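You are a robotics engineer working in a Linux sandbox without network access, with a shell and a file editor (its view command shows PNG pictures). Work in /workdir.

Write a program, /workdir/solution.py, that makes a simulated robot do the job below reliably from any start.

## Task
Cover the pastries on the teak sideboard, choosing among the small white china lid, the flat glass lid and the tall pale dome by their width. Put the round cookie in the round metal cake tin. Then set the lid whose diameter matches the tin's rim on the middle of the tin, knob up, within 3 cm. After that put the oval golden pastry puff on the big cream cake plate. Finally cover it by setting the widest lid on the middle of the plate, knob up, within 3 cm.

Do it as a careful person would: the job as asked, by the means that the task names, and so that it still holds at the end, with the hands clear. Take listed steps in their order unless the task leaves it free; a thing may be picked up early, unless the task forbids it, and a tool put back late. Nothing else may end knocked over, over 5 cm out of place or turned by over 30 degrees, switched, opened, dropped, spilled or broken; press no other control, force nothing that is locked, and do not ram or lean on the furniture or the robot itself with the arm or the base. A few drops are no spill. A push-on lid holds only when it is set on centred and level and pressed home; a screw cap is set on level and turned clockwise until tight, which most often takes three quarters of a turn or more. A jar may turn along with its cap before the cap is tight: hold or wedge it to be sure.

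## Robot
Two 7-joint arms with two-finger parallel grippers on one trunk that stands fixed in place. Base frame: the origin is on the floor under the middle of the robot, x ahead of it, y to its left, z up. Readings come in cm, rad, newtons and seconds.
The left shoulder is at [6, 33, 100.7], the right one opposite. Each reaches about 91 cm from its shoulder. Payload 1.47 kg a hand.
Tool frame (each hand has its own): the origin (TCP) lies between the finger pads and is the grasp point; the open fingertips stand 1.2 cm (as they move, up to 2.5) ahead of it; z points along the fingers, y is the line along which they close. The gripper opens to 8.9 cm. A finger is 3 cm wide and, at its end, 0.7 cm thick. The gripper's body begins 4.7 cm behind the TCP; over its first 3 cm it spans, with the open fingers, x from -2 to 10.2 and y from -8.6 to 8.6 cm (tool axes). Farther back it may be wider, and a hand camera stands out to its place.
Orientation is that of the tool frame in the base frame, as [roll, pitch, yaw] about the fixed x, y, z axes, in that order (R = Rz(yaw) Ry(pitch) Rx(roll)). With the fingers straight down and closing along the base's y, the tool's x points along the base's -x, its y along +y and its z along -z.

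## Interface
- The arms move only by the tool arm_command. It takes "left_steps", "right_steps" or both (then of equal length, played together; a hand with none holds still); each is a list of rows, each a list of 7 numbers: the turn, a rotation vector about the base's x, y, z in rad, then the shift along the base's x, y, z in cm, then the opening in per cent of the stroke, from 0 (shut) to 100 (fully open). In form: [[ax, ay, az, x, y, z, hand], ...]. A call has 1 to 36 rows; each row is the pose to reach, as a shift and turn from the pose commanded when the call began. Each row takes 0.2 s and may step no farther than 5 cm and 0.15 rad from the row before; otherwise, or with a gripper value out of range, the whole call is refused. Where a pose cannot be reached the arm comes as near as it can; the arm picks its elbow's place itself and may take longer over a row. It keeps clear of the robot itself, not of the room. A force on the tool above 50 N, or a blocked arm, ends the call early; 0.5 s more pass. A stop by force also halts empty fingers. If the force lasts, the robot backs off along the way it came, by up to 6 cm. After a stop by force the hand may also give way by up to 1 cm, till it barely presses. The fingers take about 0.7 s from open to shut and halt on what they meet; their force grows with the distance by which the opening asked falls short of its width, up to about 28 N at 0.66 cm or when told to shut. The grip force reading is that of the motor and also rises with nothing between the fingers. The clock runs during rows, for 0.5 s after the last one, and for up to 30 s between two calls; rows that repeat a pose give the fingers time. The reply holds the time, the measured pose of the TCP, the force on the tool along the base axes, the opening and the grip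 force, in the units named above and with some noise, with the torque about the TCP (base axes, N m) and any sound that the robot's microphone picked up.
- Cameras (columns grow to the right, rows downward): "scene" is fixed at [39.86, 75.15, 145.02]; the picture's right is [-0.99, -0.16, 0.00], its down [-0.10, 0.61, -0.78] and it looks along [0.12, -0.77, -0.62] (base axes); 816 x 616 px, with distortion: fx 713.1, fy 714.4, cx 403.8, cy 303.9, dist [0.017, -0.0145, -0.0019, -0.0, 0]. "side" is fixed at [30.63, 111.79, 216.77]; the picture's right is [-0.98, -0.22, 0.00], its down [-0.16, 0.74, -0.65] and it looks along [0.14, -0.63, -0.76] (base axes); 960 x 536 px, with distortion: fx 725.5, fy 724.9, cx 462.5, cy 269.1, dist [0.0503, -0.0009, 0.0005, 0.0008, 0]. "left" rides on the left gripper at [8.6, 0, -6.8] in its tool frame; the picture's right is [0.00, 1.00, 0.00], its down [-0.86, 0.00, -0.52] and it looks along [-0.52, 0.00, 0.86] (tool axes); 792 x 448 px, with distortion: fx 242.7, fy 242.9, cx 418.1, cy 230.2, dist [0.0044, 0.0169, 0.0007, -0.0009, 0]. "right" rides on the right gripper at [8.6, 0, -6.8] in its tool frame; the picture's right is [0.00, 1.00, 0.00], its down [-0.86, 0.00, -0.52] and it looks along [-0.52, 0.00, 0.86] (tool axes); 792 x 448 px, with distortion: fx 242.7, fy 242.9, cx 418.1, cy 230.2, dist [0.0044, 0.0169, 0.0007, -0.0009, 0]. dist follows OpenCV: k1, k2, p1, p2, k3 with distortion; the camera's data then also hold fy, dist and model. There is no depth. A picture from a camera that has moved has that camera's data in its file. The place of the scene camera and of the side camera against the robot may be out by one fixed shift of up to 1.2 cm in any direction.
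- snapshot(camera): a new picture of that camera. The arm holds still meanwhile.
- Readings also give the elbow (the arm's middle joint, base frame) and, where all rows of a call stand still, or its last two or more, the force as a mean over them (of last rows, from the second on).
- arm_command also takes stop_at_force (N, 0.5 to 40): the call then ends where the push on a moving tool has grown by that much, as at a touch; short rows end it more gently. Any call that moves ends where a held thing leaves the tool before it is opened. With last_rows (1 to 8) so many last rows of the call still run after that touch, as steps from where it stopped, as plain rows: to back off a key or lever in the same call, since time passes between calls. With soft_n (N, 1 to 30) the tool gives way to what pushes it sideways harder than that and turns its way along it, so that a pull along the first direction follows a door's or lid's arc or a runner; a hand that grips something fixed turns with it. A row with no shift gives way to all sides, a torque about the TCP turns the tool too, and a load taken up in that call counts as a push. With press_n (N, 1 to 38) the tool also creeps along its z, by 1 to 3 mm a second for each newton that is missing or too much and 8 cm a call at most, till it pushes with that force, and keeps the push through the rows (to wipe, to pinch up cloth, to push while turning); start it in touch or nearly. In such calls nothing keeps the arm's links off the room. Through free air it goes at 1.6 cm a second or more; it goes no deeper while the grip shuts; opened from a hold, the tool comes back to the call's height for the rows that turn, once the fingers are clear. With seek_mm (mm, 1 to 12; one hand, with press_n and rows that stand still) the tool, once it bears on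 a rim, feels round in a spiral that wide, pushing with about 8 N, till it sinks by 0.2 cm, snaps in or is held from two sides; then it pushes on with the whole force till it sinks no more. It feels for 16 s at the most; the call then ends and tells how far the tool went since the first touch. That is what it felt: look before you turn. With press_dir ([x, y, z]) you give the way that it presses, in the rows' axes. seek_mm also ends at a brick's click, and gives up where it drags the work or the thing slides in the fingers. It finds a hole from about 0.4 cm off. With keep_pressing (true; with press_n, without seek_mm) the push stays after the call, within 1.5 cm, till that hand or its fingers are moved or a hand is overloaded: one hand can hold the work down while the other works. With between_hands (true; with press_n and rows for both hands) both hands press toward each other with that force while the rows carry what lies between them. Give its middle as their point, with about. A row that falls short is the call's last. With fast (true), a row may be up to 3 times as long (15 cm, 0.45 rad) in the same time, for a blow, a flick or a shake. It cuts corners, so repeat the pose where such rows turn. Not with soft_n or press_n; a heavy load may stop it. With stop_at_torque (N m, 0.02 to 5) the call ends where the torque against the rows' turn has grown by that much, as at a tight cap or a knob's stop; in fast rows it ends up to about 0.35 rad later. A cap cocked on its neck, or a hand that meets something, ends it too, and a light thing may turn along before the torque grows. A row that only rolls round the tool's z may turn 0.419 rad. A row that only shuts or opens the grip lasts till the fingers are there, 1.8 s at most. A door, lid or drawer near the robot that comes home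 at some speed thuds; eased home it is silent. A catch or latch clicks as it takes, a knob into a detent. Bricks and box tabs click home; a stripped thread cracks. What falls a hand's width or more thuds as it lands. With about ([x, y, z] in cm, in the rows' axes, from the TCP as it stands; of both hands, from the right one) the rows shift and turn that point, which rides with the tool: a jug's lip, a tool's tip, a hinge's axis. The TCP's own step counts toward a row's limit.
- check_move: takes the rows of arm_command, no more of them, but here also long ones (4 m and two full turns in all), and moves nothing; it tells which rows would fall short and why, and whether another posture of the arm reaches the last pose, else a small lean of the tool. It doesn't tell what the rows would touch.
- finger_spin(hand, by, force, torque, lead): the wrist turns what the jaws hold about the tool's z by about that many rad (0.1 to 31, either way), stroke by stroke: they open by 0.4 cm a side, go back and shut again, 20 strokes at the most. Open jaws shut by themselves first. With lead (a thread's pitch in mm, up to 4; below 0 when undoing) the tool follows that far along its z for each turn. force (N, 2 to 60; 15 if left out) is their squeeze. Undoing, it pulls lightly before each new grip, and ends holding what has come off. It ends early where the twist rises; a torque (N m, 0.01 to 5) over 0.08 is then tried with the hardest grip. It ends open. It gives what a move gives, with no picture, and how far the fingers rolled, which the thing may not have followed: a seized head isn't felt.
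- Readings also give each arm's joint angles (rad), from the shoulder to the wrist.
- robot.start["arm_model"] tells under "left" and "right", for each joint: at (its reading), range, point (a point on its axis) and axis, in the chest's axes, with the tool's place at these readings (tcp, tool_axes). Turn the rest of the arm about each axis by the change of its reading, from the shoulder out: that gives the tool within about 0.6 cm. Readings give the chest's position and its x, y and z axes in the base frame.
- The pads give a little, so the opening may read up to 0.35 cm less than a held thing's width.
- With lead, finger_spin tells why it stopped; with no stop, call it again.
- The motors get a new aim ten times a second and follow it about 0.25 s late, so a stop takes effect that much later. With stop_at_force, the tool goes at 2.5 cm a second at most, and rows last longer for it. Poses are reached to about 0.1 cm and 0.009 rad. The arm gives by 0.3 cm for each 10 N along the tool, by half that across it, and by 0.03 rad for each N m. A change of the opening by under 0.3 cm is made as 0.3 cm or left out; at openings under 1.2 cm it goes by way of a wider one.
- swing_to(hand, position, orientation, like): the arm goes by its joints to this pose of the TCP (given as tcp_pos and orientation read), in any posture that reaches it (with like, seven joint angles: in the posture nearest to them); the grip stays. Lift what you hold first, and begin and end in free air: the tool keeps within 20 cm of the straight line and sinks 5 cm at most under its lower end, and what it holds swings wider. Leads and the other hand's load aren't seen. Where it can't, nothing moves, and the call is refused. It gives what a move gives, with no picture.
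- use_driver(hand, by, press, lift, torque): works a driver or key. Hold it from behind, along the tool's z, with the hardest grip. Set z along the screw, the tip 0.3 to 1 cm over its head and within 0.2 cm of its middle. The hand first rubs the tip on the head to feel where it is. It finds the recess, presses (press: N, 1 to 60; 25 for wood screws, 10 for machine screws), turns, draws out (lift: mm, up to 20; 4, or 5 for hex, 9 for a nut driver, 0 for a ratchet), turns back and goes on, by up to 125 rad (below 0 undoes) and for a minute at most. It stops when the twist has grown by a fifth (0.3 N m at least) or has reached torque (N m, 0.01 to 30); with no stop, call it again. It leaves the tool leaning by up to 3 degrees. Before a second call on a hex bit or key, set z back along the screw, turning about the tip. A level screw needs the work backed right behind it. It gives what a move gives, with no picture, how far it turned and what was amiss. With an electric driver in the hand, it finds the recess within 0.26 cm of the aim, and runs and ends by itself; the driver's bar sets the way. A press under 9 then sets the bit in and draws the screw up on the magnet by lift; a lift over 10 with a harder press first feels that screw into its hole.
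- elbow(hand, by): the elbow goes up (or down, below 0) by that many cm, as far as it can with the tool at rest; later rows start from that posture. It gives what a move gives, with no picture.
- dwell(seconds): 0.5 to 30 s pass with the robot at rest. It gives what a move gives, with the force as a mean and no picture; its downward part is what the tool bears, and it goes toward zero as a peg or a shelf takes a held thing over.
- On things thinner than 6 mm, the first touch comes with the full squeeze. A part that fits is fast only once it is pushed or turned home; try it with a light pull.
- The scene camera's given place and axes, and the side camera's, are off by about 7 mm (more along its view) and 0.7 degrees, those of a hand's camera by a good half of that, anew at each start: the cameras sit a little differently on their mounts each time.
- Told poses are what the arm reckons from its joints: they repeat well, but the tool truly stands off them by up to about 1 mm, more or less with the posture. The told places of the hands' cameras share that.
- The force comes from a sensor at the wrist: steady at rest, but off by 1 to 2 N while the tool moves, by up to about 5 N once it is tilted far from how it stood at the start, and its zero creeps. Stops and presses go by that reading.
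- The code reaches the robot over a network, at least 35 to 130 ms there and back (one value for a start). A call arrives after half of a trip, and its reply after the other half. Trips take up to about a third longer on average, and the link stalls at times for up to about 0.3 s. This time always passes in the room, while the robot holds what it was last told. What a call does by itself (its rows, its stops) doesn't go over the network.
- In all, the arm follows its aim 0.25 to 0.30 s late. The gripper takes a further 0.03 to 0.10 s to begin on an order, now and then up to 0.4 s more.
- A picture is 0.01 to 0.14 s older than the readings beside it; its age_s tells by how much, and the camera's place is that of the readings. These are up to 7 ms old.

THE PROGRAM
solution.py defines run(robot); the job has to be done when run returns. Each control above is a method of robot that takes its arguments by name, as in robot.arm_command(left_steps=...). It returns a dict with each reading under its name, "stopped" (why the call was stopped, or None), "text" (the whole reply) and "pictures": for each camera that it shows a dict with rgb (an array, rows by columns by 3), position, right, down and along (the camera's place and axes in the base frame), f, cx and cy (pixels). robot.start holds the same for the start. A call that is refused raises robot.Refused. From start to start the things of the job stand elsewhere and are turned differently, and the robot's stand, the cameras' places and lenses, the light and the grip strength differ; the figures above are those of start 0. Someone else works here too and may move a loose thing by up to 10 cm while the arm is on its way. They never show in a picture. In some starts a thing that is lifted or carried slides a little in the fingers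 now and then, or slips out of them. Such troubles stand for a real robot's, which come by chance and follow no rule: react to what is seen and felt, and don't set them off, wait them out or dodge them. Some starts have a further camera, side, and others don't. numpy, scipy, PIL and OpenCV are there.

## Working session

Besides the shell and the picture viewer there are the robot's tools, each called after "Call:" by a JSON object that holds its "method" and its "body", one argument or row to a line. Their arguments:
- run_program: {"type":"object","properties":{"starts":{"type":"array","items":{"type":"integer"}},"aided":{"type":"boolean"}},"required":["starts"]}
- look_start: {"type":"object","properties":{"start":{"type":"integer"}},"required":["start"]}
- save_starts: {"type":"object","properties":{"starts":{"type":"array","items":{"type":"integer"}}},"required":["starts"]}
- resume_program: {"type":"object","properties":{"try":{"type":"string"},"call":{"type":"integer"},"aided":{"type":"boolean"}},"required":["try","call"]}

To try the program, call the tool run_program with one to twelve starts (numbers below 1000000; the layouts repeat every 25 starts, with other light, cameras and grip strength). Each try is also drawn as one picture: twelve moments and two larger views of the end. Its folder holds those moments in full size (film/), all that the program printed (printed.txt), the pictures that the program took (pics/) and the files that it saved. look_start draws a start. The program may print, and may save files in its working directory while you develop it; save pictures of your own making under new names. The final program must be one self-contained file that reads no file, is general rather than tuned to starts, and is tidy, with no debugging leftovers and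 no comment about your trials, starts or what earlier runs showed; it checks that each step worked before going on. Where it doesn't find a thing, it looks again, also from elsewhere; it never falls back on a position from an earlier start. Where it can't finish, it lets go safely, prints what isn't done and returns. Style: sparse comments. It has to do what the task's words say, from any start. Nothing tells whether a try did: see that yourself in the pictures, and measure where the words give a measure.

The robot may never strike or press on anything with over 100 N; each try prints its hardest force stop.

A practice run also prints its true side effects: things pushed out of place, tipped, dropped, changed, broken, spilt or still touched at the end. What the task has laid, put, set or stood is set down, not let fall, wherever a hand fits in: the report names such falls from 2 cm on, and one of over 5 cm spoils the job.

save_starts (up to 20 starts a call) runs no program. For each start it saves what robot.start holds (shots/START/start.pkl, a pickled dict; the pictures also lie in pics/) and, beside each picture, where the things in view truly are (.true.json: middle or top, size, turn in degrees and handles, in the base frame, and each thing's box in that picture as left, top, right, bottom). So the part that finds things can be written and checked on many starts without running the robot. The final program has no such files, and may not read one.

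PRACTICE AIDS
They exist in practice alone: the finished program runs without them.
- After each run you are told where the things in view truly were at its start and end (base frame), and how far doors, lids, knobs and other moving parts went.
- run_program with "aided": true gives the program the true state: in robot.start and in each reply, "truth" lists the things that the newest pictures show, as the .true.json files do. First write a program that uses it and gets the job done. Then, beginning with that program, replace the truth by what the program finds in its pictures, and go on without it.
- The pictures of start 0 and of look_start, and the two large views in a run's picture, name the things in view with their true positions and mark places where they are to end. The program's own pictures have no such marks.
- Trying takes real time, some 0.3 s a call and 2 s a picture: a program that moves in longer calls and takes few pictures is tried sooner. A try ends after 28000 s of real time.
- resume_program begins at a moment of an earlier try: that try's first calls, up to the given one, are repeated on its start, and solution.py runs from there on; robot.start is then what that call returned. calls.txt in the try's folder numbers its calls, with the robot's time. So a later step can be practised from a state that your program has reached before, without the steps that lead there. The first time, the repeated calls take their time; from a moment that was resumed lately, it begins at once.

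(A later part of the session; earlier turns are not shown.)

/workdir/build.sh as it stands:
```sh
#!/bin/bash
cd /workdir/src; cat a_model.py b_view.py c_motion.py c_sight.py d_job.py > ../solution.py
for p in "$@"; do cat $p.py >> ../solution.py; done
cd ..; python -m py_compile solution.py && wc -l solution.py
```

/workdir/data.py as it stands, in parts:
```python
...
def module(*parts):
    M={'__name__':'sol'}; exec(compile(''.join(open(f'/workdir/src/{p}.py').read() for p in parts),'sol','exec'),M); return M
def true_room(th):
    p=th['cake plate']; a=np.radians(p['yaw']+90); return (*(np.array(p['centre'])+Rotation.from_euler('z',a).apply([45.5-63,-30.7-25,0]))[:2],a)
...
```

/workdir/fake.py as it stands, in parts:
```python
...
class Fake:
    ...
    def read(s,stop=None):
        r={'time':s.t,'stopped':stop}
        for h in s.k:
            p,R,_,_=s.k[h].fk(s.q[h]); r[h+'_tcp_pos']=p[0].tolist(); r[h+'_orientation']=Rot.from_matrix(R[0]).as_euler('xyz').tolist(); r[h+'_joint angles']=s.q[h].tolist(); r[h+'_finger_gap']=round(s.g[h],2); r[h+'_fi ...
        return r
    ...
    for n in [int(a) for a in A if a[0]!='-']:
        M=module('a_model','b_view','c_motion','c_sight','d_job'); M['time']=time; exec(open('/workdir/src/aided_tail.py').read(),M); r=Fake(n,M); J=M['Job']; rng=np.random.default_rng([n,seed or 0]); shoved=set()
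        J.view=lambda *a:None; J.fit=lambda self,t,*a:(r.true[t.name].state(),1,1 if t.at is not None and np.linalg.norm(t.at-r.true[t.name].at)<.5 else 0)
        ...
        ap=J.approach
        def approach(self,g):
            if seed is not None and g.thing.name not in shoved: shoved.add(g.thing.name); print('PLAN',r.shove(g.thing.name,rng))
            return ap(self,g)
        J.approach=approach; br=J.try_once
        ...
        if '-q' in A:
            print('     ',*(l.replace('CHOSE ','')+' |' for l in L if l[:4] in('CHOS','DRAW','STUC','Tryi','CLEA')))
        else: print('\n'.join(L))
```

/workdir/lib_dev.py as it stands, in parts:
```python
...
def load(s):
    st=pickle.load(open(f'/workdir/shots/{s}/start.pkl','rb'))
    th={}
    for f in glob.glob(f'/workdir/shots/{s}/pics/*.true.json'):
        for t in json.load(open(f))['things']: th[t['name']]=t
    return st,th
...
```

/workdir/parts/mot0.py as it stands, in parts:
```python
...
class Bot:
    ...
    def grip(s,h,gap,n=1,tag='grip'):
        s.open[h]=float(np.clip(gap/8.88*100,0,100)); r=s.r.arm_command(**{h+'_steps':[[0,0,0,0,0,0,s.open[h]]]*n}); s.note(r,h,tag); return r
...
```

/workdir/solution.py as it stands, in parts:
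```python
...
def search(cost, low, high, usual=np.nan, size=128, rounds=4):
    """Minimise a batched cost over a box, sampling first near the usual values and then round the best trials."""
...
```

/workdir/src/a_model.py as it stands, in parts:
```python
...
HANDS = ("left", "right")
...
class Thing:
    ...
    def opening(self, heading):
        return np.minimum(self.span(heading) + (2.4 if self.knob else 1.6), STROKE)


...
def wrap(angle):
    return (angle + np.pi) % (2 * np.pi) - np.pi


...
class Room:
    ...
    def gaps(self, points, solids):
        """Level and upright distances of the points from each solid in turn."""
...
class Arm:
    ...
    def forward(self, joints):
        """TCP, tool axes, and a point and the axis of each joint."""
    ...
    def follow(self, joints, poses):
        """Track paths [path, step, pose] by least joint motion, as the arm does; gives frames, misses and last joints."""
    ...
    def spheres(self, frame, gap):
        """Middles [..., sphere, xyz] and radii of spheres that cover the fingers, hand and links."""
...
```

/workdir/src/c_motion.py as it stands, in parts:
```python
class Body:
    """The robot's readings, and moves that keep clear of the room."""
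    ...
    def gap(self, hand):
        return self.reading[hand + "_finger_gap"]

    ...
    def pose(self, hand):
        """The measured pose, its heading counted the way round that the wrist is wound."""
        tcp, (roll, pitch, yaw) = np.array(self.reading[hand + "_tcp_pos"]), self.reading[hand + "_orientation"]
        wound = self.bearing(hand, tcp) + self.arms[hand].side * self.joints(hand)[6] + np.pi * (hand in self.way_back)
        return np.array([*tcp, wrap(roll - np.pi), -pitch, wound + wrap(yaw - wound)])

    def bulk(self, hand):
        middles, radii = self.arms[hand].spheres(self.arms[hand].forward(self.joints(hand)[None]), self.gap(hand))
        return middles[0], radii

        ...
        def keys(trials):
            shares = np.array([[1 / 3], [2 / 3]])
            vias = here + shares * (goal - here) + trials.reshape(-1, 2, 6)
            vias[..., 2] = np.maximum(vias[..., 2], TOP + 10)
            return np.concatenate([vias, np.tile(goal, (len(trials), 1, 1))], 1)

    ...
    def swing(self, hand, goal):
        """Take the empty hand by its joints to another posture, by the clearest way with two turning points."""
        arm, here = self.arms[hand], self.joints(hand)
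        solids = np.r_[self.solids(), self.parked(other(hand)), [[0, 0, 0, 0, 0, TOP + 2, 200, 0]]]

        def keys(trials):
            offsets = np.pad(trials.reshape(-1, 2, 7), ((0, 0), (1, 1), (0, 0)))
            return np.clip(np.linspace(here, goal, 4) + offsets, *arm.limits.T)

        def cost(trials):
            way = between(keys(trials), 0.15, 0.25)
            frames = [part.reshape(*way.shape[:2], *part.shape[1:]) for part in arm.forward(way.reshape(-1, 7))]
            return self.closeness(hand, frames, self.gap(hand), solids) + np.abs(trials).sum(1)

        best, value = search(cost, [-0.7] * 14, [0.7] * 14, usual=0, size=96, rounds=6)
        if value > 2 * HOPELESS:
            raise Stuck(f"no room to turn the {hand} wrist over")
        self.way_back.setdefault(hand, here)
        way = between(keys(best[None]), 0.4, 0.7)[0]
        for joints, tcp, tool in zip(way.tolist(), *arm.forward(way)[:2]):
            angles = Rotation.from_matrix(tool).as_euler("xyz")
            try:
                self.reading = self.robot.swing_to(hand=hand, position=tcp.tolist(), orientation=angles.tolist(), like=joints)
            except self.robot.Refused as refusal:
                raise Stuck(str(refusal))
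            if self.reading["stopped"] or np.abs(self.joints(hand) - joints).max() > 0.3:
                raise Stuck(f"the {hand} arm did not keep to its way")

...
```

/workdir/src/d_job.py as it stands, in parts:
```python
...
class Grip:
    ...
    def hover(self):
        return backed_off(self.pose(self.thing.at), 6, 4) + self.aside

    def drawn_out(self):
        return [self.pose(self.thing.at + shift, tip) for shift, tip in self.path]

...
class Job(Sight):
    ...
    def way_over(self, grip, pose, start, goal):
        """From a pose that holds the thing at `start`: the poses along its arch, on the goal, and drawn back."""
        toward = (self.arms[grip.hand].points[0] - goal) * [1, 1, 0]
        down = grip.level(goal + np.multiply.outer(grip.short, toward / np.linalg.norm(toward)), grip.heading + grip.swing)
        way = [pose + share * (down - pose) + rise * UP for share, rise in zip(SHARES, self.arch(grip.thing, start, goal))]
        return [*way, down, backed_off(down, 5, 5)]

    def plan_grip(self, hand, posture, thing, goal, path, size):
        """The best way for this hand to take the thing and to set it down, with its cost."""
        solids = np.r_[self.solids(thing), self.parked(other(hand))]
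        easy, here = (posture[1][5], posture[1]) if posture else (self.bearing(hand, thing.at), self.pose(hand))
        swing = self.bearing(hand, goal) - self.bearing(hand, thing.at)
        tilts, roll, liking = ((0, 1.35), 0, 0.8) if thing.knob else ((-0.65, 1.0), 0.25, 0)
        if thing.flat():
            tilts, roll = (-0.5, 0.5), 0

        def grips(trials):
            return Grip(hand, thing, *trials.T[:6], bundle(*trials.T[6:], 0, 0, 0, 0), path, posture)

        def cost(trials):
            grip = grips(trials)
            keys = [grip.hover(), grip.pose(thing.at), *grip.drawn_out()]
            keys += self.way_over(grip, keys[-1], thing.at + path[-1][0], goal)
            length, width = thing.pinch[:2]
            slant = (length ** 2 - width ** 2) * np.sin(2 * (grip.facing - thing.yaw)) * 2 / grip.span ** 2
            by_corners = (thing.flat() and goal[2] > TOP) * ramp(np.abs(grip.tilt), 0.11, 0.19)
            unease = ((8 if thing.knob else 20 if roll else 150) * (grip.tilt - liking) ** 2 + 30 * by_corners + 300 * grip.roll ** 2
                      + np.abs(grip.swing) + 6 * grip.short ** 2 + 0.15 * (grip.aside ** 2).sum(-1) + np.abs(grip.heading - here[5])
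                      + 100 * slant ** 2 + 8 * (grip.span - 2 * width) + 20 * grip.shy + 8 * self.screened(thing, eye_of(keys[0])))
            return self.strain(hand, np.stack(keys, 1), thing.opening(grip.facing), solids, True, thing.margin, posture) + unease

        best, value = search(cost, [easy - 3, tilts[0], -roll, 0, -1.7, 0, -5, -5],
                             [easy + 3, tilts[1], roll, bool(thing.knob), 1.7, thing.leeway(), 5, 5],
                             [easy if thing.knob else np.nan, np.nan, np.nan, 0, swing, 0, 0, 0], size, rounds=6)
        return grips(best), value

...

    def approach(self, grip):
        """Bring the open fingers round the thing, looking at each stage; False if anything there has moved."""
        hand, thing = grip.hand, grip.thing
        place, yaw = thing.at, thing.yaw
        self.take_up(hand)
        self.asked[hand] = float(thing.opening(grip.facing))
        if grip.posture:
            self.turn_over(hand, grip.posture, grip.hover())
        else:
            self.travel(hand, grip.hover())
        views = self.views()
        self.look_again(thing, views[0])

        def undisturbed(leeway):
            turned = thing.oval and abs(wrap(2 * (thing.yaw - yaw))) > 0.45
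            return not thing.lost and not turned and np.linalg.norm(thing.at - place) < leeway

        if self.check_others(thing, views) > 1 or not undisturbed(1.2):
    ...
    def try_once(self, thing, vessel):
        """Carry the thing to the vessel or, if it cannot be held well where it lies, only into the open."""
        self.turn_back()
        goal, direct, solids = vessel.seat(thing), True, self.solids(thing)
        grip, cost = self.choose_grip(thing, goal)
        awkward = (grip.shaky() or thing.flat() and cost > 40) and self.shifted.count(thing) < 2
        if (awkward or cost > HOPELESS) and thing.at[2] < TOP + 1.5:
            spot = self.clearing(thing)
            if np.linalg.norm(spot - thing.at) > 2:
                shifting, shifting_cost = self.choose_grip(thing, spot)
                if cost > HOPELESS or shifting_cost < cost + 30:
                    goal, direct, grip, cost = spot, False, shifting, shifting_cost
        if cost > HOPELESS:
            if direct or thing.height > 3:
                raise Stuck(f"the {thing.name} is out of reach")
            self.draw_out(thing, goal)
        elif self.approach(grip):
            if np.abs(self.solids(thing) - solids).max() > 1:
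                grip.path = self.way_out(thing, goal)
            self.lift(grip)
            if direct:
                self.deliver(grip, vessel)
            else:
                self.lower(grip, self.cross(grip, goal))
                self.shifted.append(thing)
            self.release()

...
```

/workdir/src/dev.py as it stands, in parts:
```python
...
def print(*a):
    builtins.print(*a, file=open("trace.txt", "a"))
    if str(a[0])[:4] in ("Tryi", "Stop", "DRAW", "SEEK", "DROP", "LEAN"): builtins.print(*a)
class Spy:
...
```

```bash
cd /workdir && cp bak/solution_096.py solution.py; for r in 102_start7085 102_start7035 102_start7185; do echo == $r; grep -A28 "CHOSE glass" runs/$r/trace.txt | grep '^#' | sed 's/ F\[[^]]*\]//; s/in row.*now l//; s/  */ /g' | head -9; done; grep -h "SWING \[" runs/102_*/trace.txt | python -c "
import sys,re,numpy as np
for l in sys.stdin:
    d=np.array(re.search(r'dq \[(.*?)\]',l).group(1).split(),float)
    if abs(d).max()>.08: print(l.strip()[:170])"
```

```text
== 102_start7085
#106 147.0 r n8 [ 58.1 -51.92 97.02] [ -0. 40. -20.] gap 5.91 0.1N [-0.53 -0.03 0.18 2.4 0.03 0.09 -0.02] CLEAR 3.9 s2 b32
#110 151.4 r n2 [ 58.48 -51.03 90.91] [ -0. 40. -21.] gap 5.91 0.1N [-0.3 0.12 -0.11 2.42 -0.52 -0.09 0.48] CLEAR 4.0 s2 b33
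#112 153.5 r n7 [ 59.68 -51.51 88.33] [ -0. 40. -21.] gap 5.91 0.0N [-0.18 0.22 -0.25 2.37 -0.53 -0.16 0.51] CLEAR 4.0 s3 b36
#116 157.0 r n1 [ 59.66 -51.51 88.35] [ -0. 40. -21.] gap 3.56 27.9N [-0.19 0.22 -0.24 2.37 -0.53 -0.16 0.51] CLEAR 4.0 s3 b36
#117 158.2 r n3 [ 59.76 -51.5 89.39] [ -0. 40. -20.] gap 3.56 27.4N [-0.24 0.19 -0.19 2.37 -0.54 -0.13 0.5 ] CLEAR 4.1 s3 b36
#118 162.4 r n18 [ 66.08 -33.83 93.63] [ 1. 40. -21.] gap 3.56 27.3N [ 0.11 0.18 -0.15 2.15 -0.89 0.23 1.16] CLEAR 5.1 s2 b36
#119 165.3 r n11 [ 45.06 -37.41 96.97] [ -0. 40. -63.] gap 3.56 27.9N [ 0.16 -0.39 0.03 2.56 -0.84 0.95 1.78] CLEAR 7.5 s3 b39
#123 166.7 r n2 [ 45. -37.36 96.16] [ -0. 40. -63.] gap 3.56 28.1N [ 0.16 -0.38 0.03 2.57 -0.85 0.93 1.81] CLEAR 7.5 s3 b39
#124 168.1 r n3 [ 45.08 -37.42 94.86] [ -0. 40. -63.] gap 3.56 27.5N [ 0.15 -0.35 0.03 2.58 -0.87 0.9 1.84] CLEAR 7.5 s3 b39
== 102_start7035
#45 70.0 r n9 [ 59.61 -50.89 96.83] [ -0. 41. -33.] gap 5.96 0.1N [-0.75 0.01 0.39 2.29 -0.88 0.2 1.04] CLEAR 6.1 s2 b33
#49 74.6 r n2 [ 58.38 -50.58 90.9 ] [ 0. 42. -34.] gap 5.96 0.0N [-0.71 0.12 0.31 2.29 -1.43 0.14 1.54] CLEAR 4.3 s3 b36
#51 76.9 r n7 [ 59.6 -51.44 88.36] [ 0. 42. -33.] gap 5.96 0.1N [-0.69 0.23 0.29 2.2 -1.65 0.16 1.74] CLEAR 2.8 s3 b36
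#55 80.4 r n1 [ 59.51 -51.45 88.37] [ -0. 42. -33.] gap 3.52 27.8N [-0.69 0.23 0.29 2.21 -1.65 0.16 1.74] CLEAR 2.8 s3 b36
#56 81.6 r n3 [ 59.48 -51.47 89.41] [ -0. 41. -33.] gap 3.52 27.9N [-0.7 0.2 0.3 2.23 -1.51 0.16 1.6 ] CLEAR 3.2 s3 b36
#57 85.7 r n17 [ 66.17 -33.4 93.59] [ 0. 42. -34.] gap 3.48 27.6N [-0.41 0.24 0.5 2.06 -1.2 0.56 1.6 ] CLEAR 3.0 s2 b36
#58 88.6 r n11 [ 45.04 -37.62 96.88] [ 0. 42. -66.] gap 3.48 27.7N [-0.37 -0.44 0.53 2.57 -0.67 0.84 1.72] CLEAR 8.0 s3 b39
#62 90.4 r n2 [ 45.15 -37.66 96.15] [ 0. 42. -66.] gap 3.48 27.9N [-0.38 -0.42 0.54 2.58 -0.69 0.83 1.74] CLEAR 8.0 s3 b39
#63 91.7 r n3 [ 45.08 -37.69 94.83] [ 0. 42. -66.] gap 3.48 27.9N [-0.39 -0.4 0.56 2.6 -0.72 0.81 1.78] CLEAR 8.0 s3 b39
== 102_start7185
#46 71.6 r n9 [ 57.21 -50.8 96.9 ] [ 0. 41. -33.] gap 5.83 0.1N [-0.79 -0.07 0.41 2.39 -0.76 0.14 0.91] CLEAR 4.3 s2 b32
#50 76.2 r n2 [ 58.33 -50.49 90.83] [ 0. 41. -33.] gap 5.83 0.0N [-0.79 0.12 0.39 2.29 -1.42 0.14 1.51] CLEAR 4.0 s3 b36
#52 78.4 r n7 [ 59.54 -51.14 88.36] [ -1. 41. -32.] gap 5.83 0.0N [-0.76 0.23 0.37 2.21 -1.58 0.18 1.65] CLEAR 2.4 s4 b36
#56 81.5 r n1 [ 59.52 -51.15 88.38] [ -1. 41. -32.] gap 3.48 27.6N [-0.76 0.23 0.37 2.21 -1.58 0.18 1.66] CLEAR 2.4 s4 b36
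#57 82.9 r n1 [ 59.51 -51.15 88.46] [ -0. 41. -32.] gap 3.48 28.0N [-0.76 0.23 0.36 2.21 -1.58 0.17 1.65] CLEAR 2.4 s4 b36
#58 83.8 r n1 [ 59.52 -51.14 88.43] [ -0. 41. -32.] gap 3.48 28.3N [-0.76 0.23 0.36 2.21 -1.58 0.17 1.65] CLEAR 2.4 s4 b36
#59 86.5 r n10 [ 60.37 -47.28 89.43] [ 1. 41. -36.] gap 3.48 27.9N [-0.69 0.19 0.41 2.24 -1.47 0.26 1.67] CLEAR 3.2 s3 b36
#60 87.5 r n2 [ 60.29 -47.3 90.18] [ 1. 41. -36.] gap 3.48 28.2N [-0.7 0.16 0.41 2.25 -1.42 0.26 1.62] CLEAR 3.4 s3 b36
#61 88.7 r n3 [ 60.36 -47.31 88.81] [ 1. 41. -36.] gap 3.48 27.9N [-0.69 0.2 0.4 2.23 -1.51 0.26 1.71] CLEAR 2.9 s4 b36
#78 115.8 SWING [ 25.46 -50.14  95.31] q [-0.26 -0.01 -0.19  2.19  2.86 -1.19  2.34] dq [-0.09 -0.    0.09  0.    0.   -0.   -0.  ] F[0.3, 0.2, -0.1] None
#202 269.5 SWING [ 76.11 -18.77 126.47] q [ 0.14  0.26  0.26  1.52  1.31 -0.2   1.07] dq [ 0.02  0.01 -0.02 -0.03  0.11 -0.   -0.11] F[0.3, -0.3, -0.3] None
#194 258.2 SWING [ 75.31 -20.77 126.74] q [-0.04  0.23  0.45  1.54  1.38 -0.23  1.  ] dq [ 0.01  0.01 -0.01 -0.03  0.1  -0.   -0.11] F[-1.6, 0.5, -0.2] None
#196 260.9 SWING [ 65.37 -11.14 120.15] q [-0.05 -0.07  0.4   1.93  0.51  0.28  1.34] dq [ 0.12  0.   -0.12  0.   -0.03 -0.01  0.02] F[-1.4, 0.3, -0.2] None
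```

```bash
cd /workdir && cat > lean2.py <<'E'
import numpy as np
from lib_dev import load
from data import module,true_room
np.set_printoptions(precision=2,suppress=True,linewidth=200)
M=module('a_model','b_view','c_motion','c_sight','d_job')
st,th=load(10); room=M['Room'](*true_room(th)); arm=M['Arm'](st,'right')
P=lambda p,o:np.r_[p,M['wrap'](o[0]-np.pi),-o[1],o[2]]
p43=P([48.61,-32.81,111.73],[3.135,-0.316,-0.866]);q43=np.array([-0.534,-0.386,0.546,2.004,-0.049,1.269,0.876])
p44=P([54.27,-47.51,96.14],[-3.138,-0.859,-0.749]);q44=np.array([-1.166,-0.255,0.85,2.478,-1.279,0.18,1.695])
p54=P([59.85,-51.14,88.25],[3.133,-0.859,-0.749]);q54=np.array([-1.213,0.351,0.986,2.239,-1.876,0.599,2.028])
p56=P([64.69,-41.25,93.8],[3.14,-0.705,-0.756]);q56=np.array([-1.063,0.389,1.127,2.054,-1.342,0.794,1.656])
mid_=M['backed_off'](p54,2,1)
def show(q,keys,a,b):
    for k0,k1 in zip(keys,keys[1:]):
        fr,miss,qq=arm.follow(q,M['between'](np.array([[k0,k1]]),a,b)); q=qq[0]
        mid,rad=arm.spheres(fr,np.full((1,1),3.56)); c=np.array([(M['outside'](*gp)-rad)[0][:,27:].min() for gp in room.gaps(mid,room.furniture)])
        print('   ',q,fr[2][0,-1,3],'clear',c.min().round(1))
for a,b in((9,.5),(1,.05)):
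    print('from 43',a); show(q43,[p43,p44,p54,p56],a,b)
    print('from 44',a); show(q44,[p44,p54,p56],a,b)
    print('from 44 via',a); show(q44,[p44,mid_,p54,p56],a,b)
print(q44,q54,q56)
E
python lean2.py
```

```text
from 43 9
    [-1.41 -0.38  1.07  2.52 -1.    0.06  1.49] [  9.12 -23.75 128.82] clear 7.7
    [-2.23 -0.73  1.75  2.29 -1.07 -0.28  1.79] [ 22.47 -20.13 121.9 ] clear 7.7
    [-2.39 -0.26  2.28  2.12 -0.72  0.38  1.33] [ 16.72 -28.47 128.09] clear 7.7
from 44 9
    [-1.24  0.36  1.01  2.24 -1.88  0.61  2.02] [ 14.47 -43.85 127.09] clear -0.9
    [-1.07  0.39  1.13  2.05 -1.34  0.8   1.66] [ 16.59 -42.36 126.89] clear -1.5
from 44 via 9
    [-1.27  0.22  1.04  2.28 -1.77  0.52  1.99] [ 12.98 -40.35 128.68] clear 2.5
    [-1.23  0.36  1.    2.24 -1.88  0.61  2.03] [ 14.52 -43.69 127.14] clear -0.8
    [-1.06  0.39  1.12  2.05 -1.34  0.79  1.66] [ 16.58 -42.19 126.96] clear -1.3
from 43 1
    [-1.4  -0.37  1.06  2.52 -1.03  0.06  1.52] [  9.05 -24.05 128.92] clear 7.7
    [-2.23 -0.73  1.75  2.3  -1.05 -0.28  1.77] [ 22.43 -20.15 121.94] clear 7.7
    [-2.38 -0.27  2.27  2.12 -0.71  0.37  1.33] [ 16.73 -28.35 128.07] clear 7.7
from 44 1
    [-1.18  0.33  0.95  2.24 -1.87  0.58  2.04] [ 14.73 -42.95 127.36] clear -0.3
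    [-1.04  0.37  1.09  2.06 -1.32  0.77  1.65] [ 16.54 -41.66 127.15] clear -0.9
from 44 via 1
    [-1.22  0.21  0.98  2.28 -1.76  0.51  2.  ] [ 13.14 -39.79 128.78] clear 2.8
    [-1.18  0.33  0.94  2.24 -1.87  0.58  2.04] [ 14.73 -42.94 127.36] clear -0.2
    [-1.04  0.37  1.09  2.06 -1.32  0.77  1.65] [ 16.54 -41.64 127.16] clear -0.9
[-1.17 -0.26  0.85  2.48 -1.28  0.18  1.7 ] [-1.21  0.35  0.99  2.24 -1.88  0.6   2.03] [-1.06  0.39  1.13  2.05 -1.34  0.79  1.66]
```

```bash
cd /workdir && python - <<'E'
p='src/d_job.py'; s=open(p).read()
def rep(a,b):
    global s
    assert s.count(a)==1,a
    s=s.replace(a,b)
rep('''    def plan_grip(self, hand, posture''','''    def course(self, grip, goal):
        """Key poses from taking the thing to leaving it at the goal."""
        keys = [grip.pose(grip.thing.at), *grip.drawn_out()]
        return keys + self.way_over(grip, keys[-1], grip.thing.at + grip.path[-1][0], goal)

    def plan_grip(self, hand, posture''')
rep('''            keys = [grip.hover(), grip.pose(thing.at), *grip.drawn_out()]
            keys += self.way_over(grip, keys[-1], thing.at + path[-1][0], goal)
''','''            keys = [grip.hover(), *self.course(grip, goal)]
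''')
rep('''    def approach(self, grip):
        """Bring the open fingers round the thing, looking at each stage; False if anything there has moved."""
        hand, thing = grip.hand, grip.thing
        place, yaw = thing.at, thing.yaw
''','''    def approach(self, grip, goal, cost):
        """Bring the open fingers round the thing, looking at each stage.

        False if anything there has moved, or if the elbow has gone where the way on costs more than was planned.
        """
        hand, thing = grip.hand, grip.thing
        place, yaw, course, solids = thing.at, thing.yaw, np.array([self.course(grip, goal)]), self.solids(thing)
''')
rep('''        def undisturbed(leeway):
            turned = thing.oval and abs(wrap(2 * (thing.yaw - yaw))) > 0.45
            return not thing.lost and not turned and np.linalg.norm(thing.at - place) < leeway
''','''        def as_planned(leeway):
            turned = thing.oval and abs(wrap(2 * (thing.yaw - yaw))) > 0.45
            cramped = self.strain(hand, course, self.asked[hand], solids)[0] > cost + 30
            return not (thing.lost or turned or cramped) and np.linalg.norm(thing.at - place) < leeway
''')
s=s.replace('undisturbed(','as_planned(')
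rep('self.approach(grip):','self.approach(grip, goal, cost):')
open(p,'w').write(s)

p='src/c_motion.py'; s=open(p).read()
rep('''        for joints, tcp, tool in zip(way.tolist(), *arm.forward(way)[:2]):
''','''        frames = arm.forward(way)
        for joints, tcp, tool, middles in zip(way.tolist(), *frames[:2], arm.spheres(frames, self.gap(hand))[0]):
''')
rep('np.abs(self.joints(hand) - joints).max() > 0.3','np.abs(self.bulk(hand)[0] - middles).max() > 3')
open(p,'w').write(s)

p='fake.py'; s=open(p).read()
rep('def approach(self,g):','def approach(self,g,*a):')
rep('return ap(self,g)','return ap(self,g,*a)')
rep("in('CHOS',","in('CRAM','CHOS',")
open(p,'w').write(s)

p='src/aided_tail.py'; s=open(p).read()
s+='''

_strain = Body.strain
def strain(self, hand, keys, *a, **k):
    import sys
    v = _strain(self, hand, keys, *a, **k); f = sys._getframe(1)
    if f.f_code.co_name == "as_planned":
        c = f.f_locals["cost"]; print("CRAMPED" if v[0] > c + 30 else "recheck", f"{v[0]:.0f} of {c:.0f}")
    return v
Body.strain = strain
'''
open(p,'w').write(s)
p='src/dev.py'; s=open(p).read()
rep('"DROP", "LEAN")','"DROP", "LEAN", "CRAM")')
open(p,'w').write(s)
E
grep -n "approach" src/*.py | grep -v exp; awk 'length>135' src/a_model.py src/b_view.py src/c_motion.py src/c_sight.py src/d_job.py; time ./fq.sh | cut -c1-330
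```

```text
src/d_job.py:222:    def approach(self, grip, goal, cost):
src/d_job.py:395:        elif self.approach(grip, goal, cost):
                cost += 2 * np.min([self.strain(hand, upright, thing.opening(0), solids, lead_in=True) for hand in HANDS], 0, initial=40)
== 0 t=109 cpu=4 furn 1.0 0 b0 gl t42 held thing 1.2 tin arm 14.0 left b27/15 t62 puff brink 4.8 puff roof 0.5 over 1.9 gl plate side 1.5 dome tin ck l11 | gl l13 | puff l13 | dome l2 |
== 1 t=118 cpu=4 furn 0.8 2 b5 - t0 thing 0.9 tin arm 11.1 left b27/15 t28 ck brink 4.3 puff roof 0.5 over 1.9 gl plate side 1.5 dome tin ck l25 | gl l15 | puff l12 | dome l1 |
== 2 t=132 cpu=10 furn 0.7 0 b10 gl t44 thing 0.8 tin arm 12.9 left b27/15 t85 puff brink 6.8 puff roof 0.5 over 1.9 gl plate side 1.5 dome tin ck l20 | gl l79 | puff l41! | CLEAR puff 7 | puff l38! | puff l13 | dome l2 |
== 3 t=110 cpu=4 furn 1.0 0 b0 gl t42 held thing 1.2 tin arm 12.7 right b15/5 t0 - brink 4.2 puff roof 0.5 over 1.9 gl plate side 1.5 dome tin ck l11 | gl l13 | puff l26 | dome l2 |
== 4 t=110 cpu=4 furn -0.4 2 b8 - t0 thing 1.2 tin arm 13.1 left b27/15 t60 puff brink 9.2 puff roof 0.5 over 1.9 gl plate side 1.5 dome tin ck l17 | gl l14 | puff l16 | dome l1 |
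== 5 t=128 cpu=7 furn 1.0 0 b20 gl t41 thing 1.0 dome arm 13.2 left b26/15 t75 puff brink 6.9 puff roof 0.5 over 1.9 gl plate side 1.5 dome tin ck l13 | gl l13 | puff l52! | CLEAR puff 7 | puff l49! | puff l11 | dome l1 |
== 6 t=112 cpu=4 furn 0.9 0 b0 gl t46 held thing 0.9 tin arm 13.8 right b15/5 t0 - brink 5.1 puff roof 0.5 over 1.9 gl plate side 1.5 dome tin ck l18 | gl l15 | puff l16 | dome l0 |
== 7 t=131 cpu=6 furn 0.9 0 b0 gl t45 held thing 1.2 tin arm 10.3 left b27/15 t83 puff brink 4.7 ck roof 0.5 over 1.9 gl plate side 1.5 dome tin ck l11 | gl l14 | puff l35! | CLEAR puff 6 | puff l35! | puff l12 | dome l2 |
== 8 t=136 cpu=7 furn 1.1 0 b0 gl t44 held thing 1.2 tin arm 12.4 left b27/15 t64 puff brink 4.7 puff roof 0.5 over 1.9 gl plate side 1.5 dome tin ck l11 | gl l13 | puff l46! | CLEAR puff 8 | puff l40! | puff l15 | dome l2 |
== 9 t=108 cpu=3 furn 0.0 3 b5 - t0 thing 0.1 dome arm 6.9 left b27/15 t13 ck brink 3.5 ck roof 0.5 over 1.9 gl plate side 1.5 dome tin ck l13 | gl l13 | puff l26 | dome l1 |
== 10 t=213 cpu=14 furn 0.3 0 b20 gl t65 held thing 1.2 tin arm 24.1 left b5/15 t0 - swf 2.1 t91 swt 3.0 t91 brink 5.5 ck roof 0.5 over 2.0 gl plate side 1.5 dome tin ck r13~ | gl r22 | puff r43~! | CLEAR puff 8 | puff r34~! | puff r20~! | CLEAR puff 1 | dome r2 |
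== 11 t=132 cpu=6 furn 0.7 0 b0 gl t46 thing 0.6 tin arm 14.3 left b27/15 t81 puff brink 6.9 puff roof 0.5 over 1.9 gl plate side 1.5 dome tin ck l30 | gl l20 | puff l39! | CLEAR puff 7 | puff l38! | puff l14 | dome l2 |
== 12 t=136 cpu=6 furn 1.0 0 b0 gl t72 held thing 0.9 tin arm 9.5 left b27/15 t35 ck brink 3.8 puff roof 0.5 over 1.9 gl plate side 1.5 dome tin ck l63 | CLEAR ck 6 | ck l33 | ck l10 | gl l14 | puff l12 | dome l1 |
== 13 t=116 cpu=4 furn 1.0 0 b0 gl t49 held thing 1.2 tin arm 6.4 left b27/15 t67 puff brink 6.1 puff roof 0.5 over 1.9 gl plate side 1.5 dome tin ck l17 | gl l15 | puff l16 | dome l2 |
== 14 t=111 cpu=4 furn -0.1 2 b5 - t0 thing 1.2 tin arm 12.9 right b15/5 t1 - brink 4.1 ck roof 0.5 over 1.9 gl plate side 1.4 dome tin ck l11 | gl l13 | puff l15 | dome l2 |
== 15 t=153 cpu=8 furn 1.0 0 b0 gl t66 held thing 0.3 dome arm 13.7 left b27/15 t106 puff brink 5.0 puff roof 0.5 over 1.9 gl plate side 1.5 dome tin ck l48 | CLEAR ck 5 | ck l34 | ck l10 | gl l14 | puff l26! | CLEAR puff 5 | puff l20! | puff l10 | dome l3 |
== 16 t=113 cpu=4 furn 1.1 0 b0 gl t47 held thing 0.8 tin arm 11.8 left b27/15 t60 puff brink 5.5 puff roof 0.5 over 1.9 gl plate side 1.5 dome tin ck l25 | gl l14 | puff l18 | dome l2 |
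== 17 t=131 cpu=5 furn 0.9 0 b0 gl t43 held thing 1.2 tin arm 10.4 left b27/15 t83 puff brink 4.2 puff roof 0.5 over 1.9 gl plate side 1.5 dome tin ck l11 | gl l13 | puff l38! | CLEAR puff 7 | puff l33! | puff l13 | dome l2 |
== 18 t=127 cpu=5 furn 1.0 0 b0 gl t44 held thing 1.2 tin arm 11.3 left b27/15 t76 puff brink 6.7 puff roof 0.5 over 1.9 gl plate side 1.5 dome tin ck l11 | gl l13 | puff l26! | CLEAR puff 7 | puff l33! | puff l8 | dome l2 |
== 19 t=137 cpu=10 furn 0.7 0 b0 gl t63 thing 0.0 tin arm 22.8 left b27/15 t32 ck brink 5.8 ck roof 0.5 over 1.9 gl plate side 1.5 dome tin ck l66 | CLEAR ck 5 | ck l34 | ck l24 | gl l40 | puff l26 | dome r7 |
== 20 t=110 cpu=3 furn 1.0 0 b0 gl t45 held thing 1.0 dome arm 8.2 left b27/15 t64 puff brink 6.4 puff roof 0.5 over 1.9 gl plate side 1.5 dome tin ck l22 | gl l13 | puff l17 | dome l2 |
== 21 t=135 cpu=7 furn -0.0 1 b15 puff t68 thing 0.7 dome arm 6.0 left b26/15 t62 puff brink 6.9 puff roof 0.5 over 1.9 gl plate side 1.5 dome tin ck l26 | gl l14 | puff l55! | CLEAR puff 9 | puff l44! | puff l14 | dome l1 |
== 22 t=126 cpu=7 furn 1.0 0 b0 gl t43 held thing 0.0 dome arm 10.3 left b27/15 t75 puff brink 4.6 ck roof 0.5 over 1.9 gl plate side 1.5 dome tin ck l10 | gl l13 | puff l41! | CLEAR puff 9 | puff l43! | puff l8 | dome l2 |
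== 23 t=130 cpu=9 furn -0.6 2 b9 - t0 thing 0.5 dome arm 15.1 left b27/15 t77 puff brink 3.9 ck roof 0.5 over 1.9 gl plate side 1.5 dome tin ck l10 | gl l13 | puff l61! | CLEAR puff 9 | puff l62! | puff l10 | dome l2 |
== 24 t=109 cpu=3 furn 1.0 0 b0 gl t45 held thing 1.2 tin arm 11.5 left b27/15 t59 puff brink 8.1 puff roof 0.5 over 1.9 gl plate side 1.5 dome tin ck l21 | gl l13 | puff l15 | dome l0 |
real	1m21.967s
user	2m30.489s
sys	0m1.115s
```

```bash
cd /workdir && python - <<'E'
p='src/d_job.py'; s=open(p).read()
a='''                cost += 2 * np.min([self.strain(hand, upright, thing.opening(0), solids, lead_in=True) for hand in HANDS], 0, initial=40)
'''
b='''                strains = [self.strain(hand, upright, thing.opening(0), solids, lead_in=True) for hand in HANDS]
                cost += 2 * np.min(strains, 0, initial=40)
'''
assert a in s
open(p,'w').write(s.replace(a,b))
E
./build.sh dev aided_tail
```

```text
1435 solution.py
```

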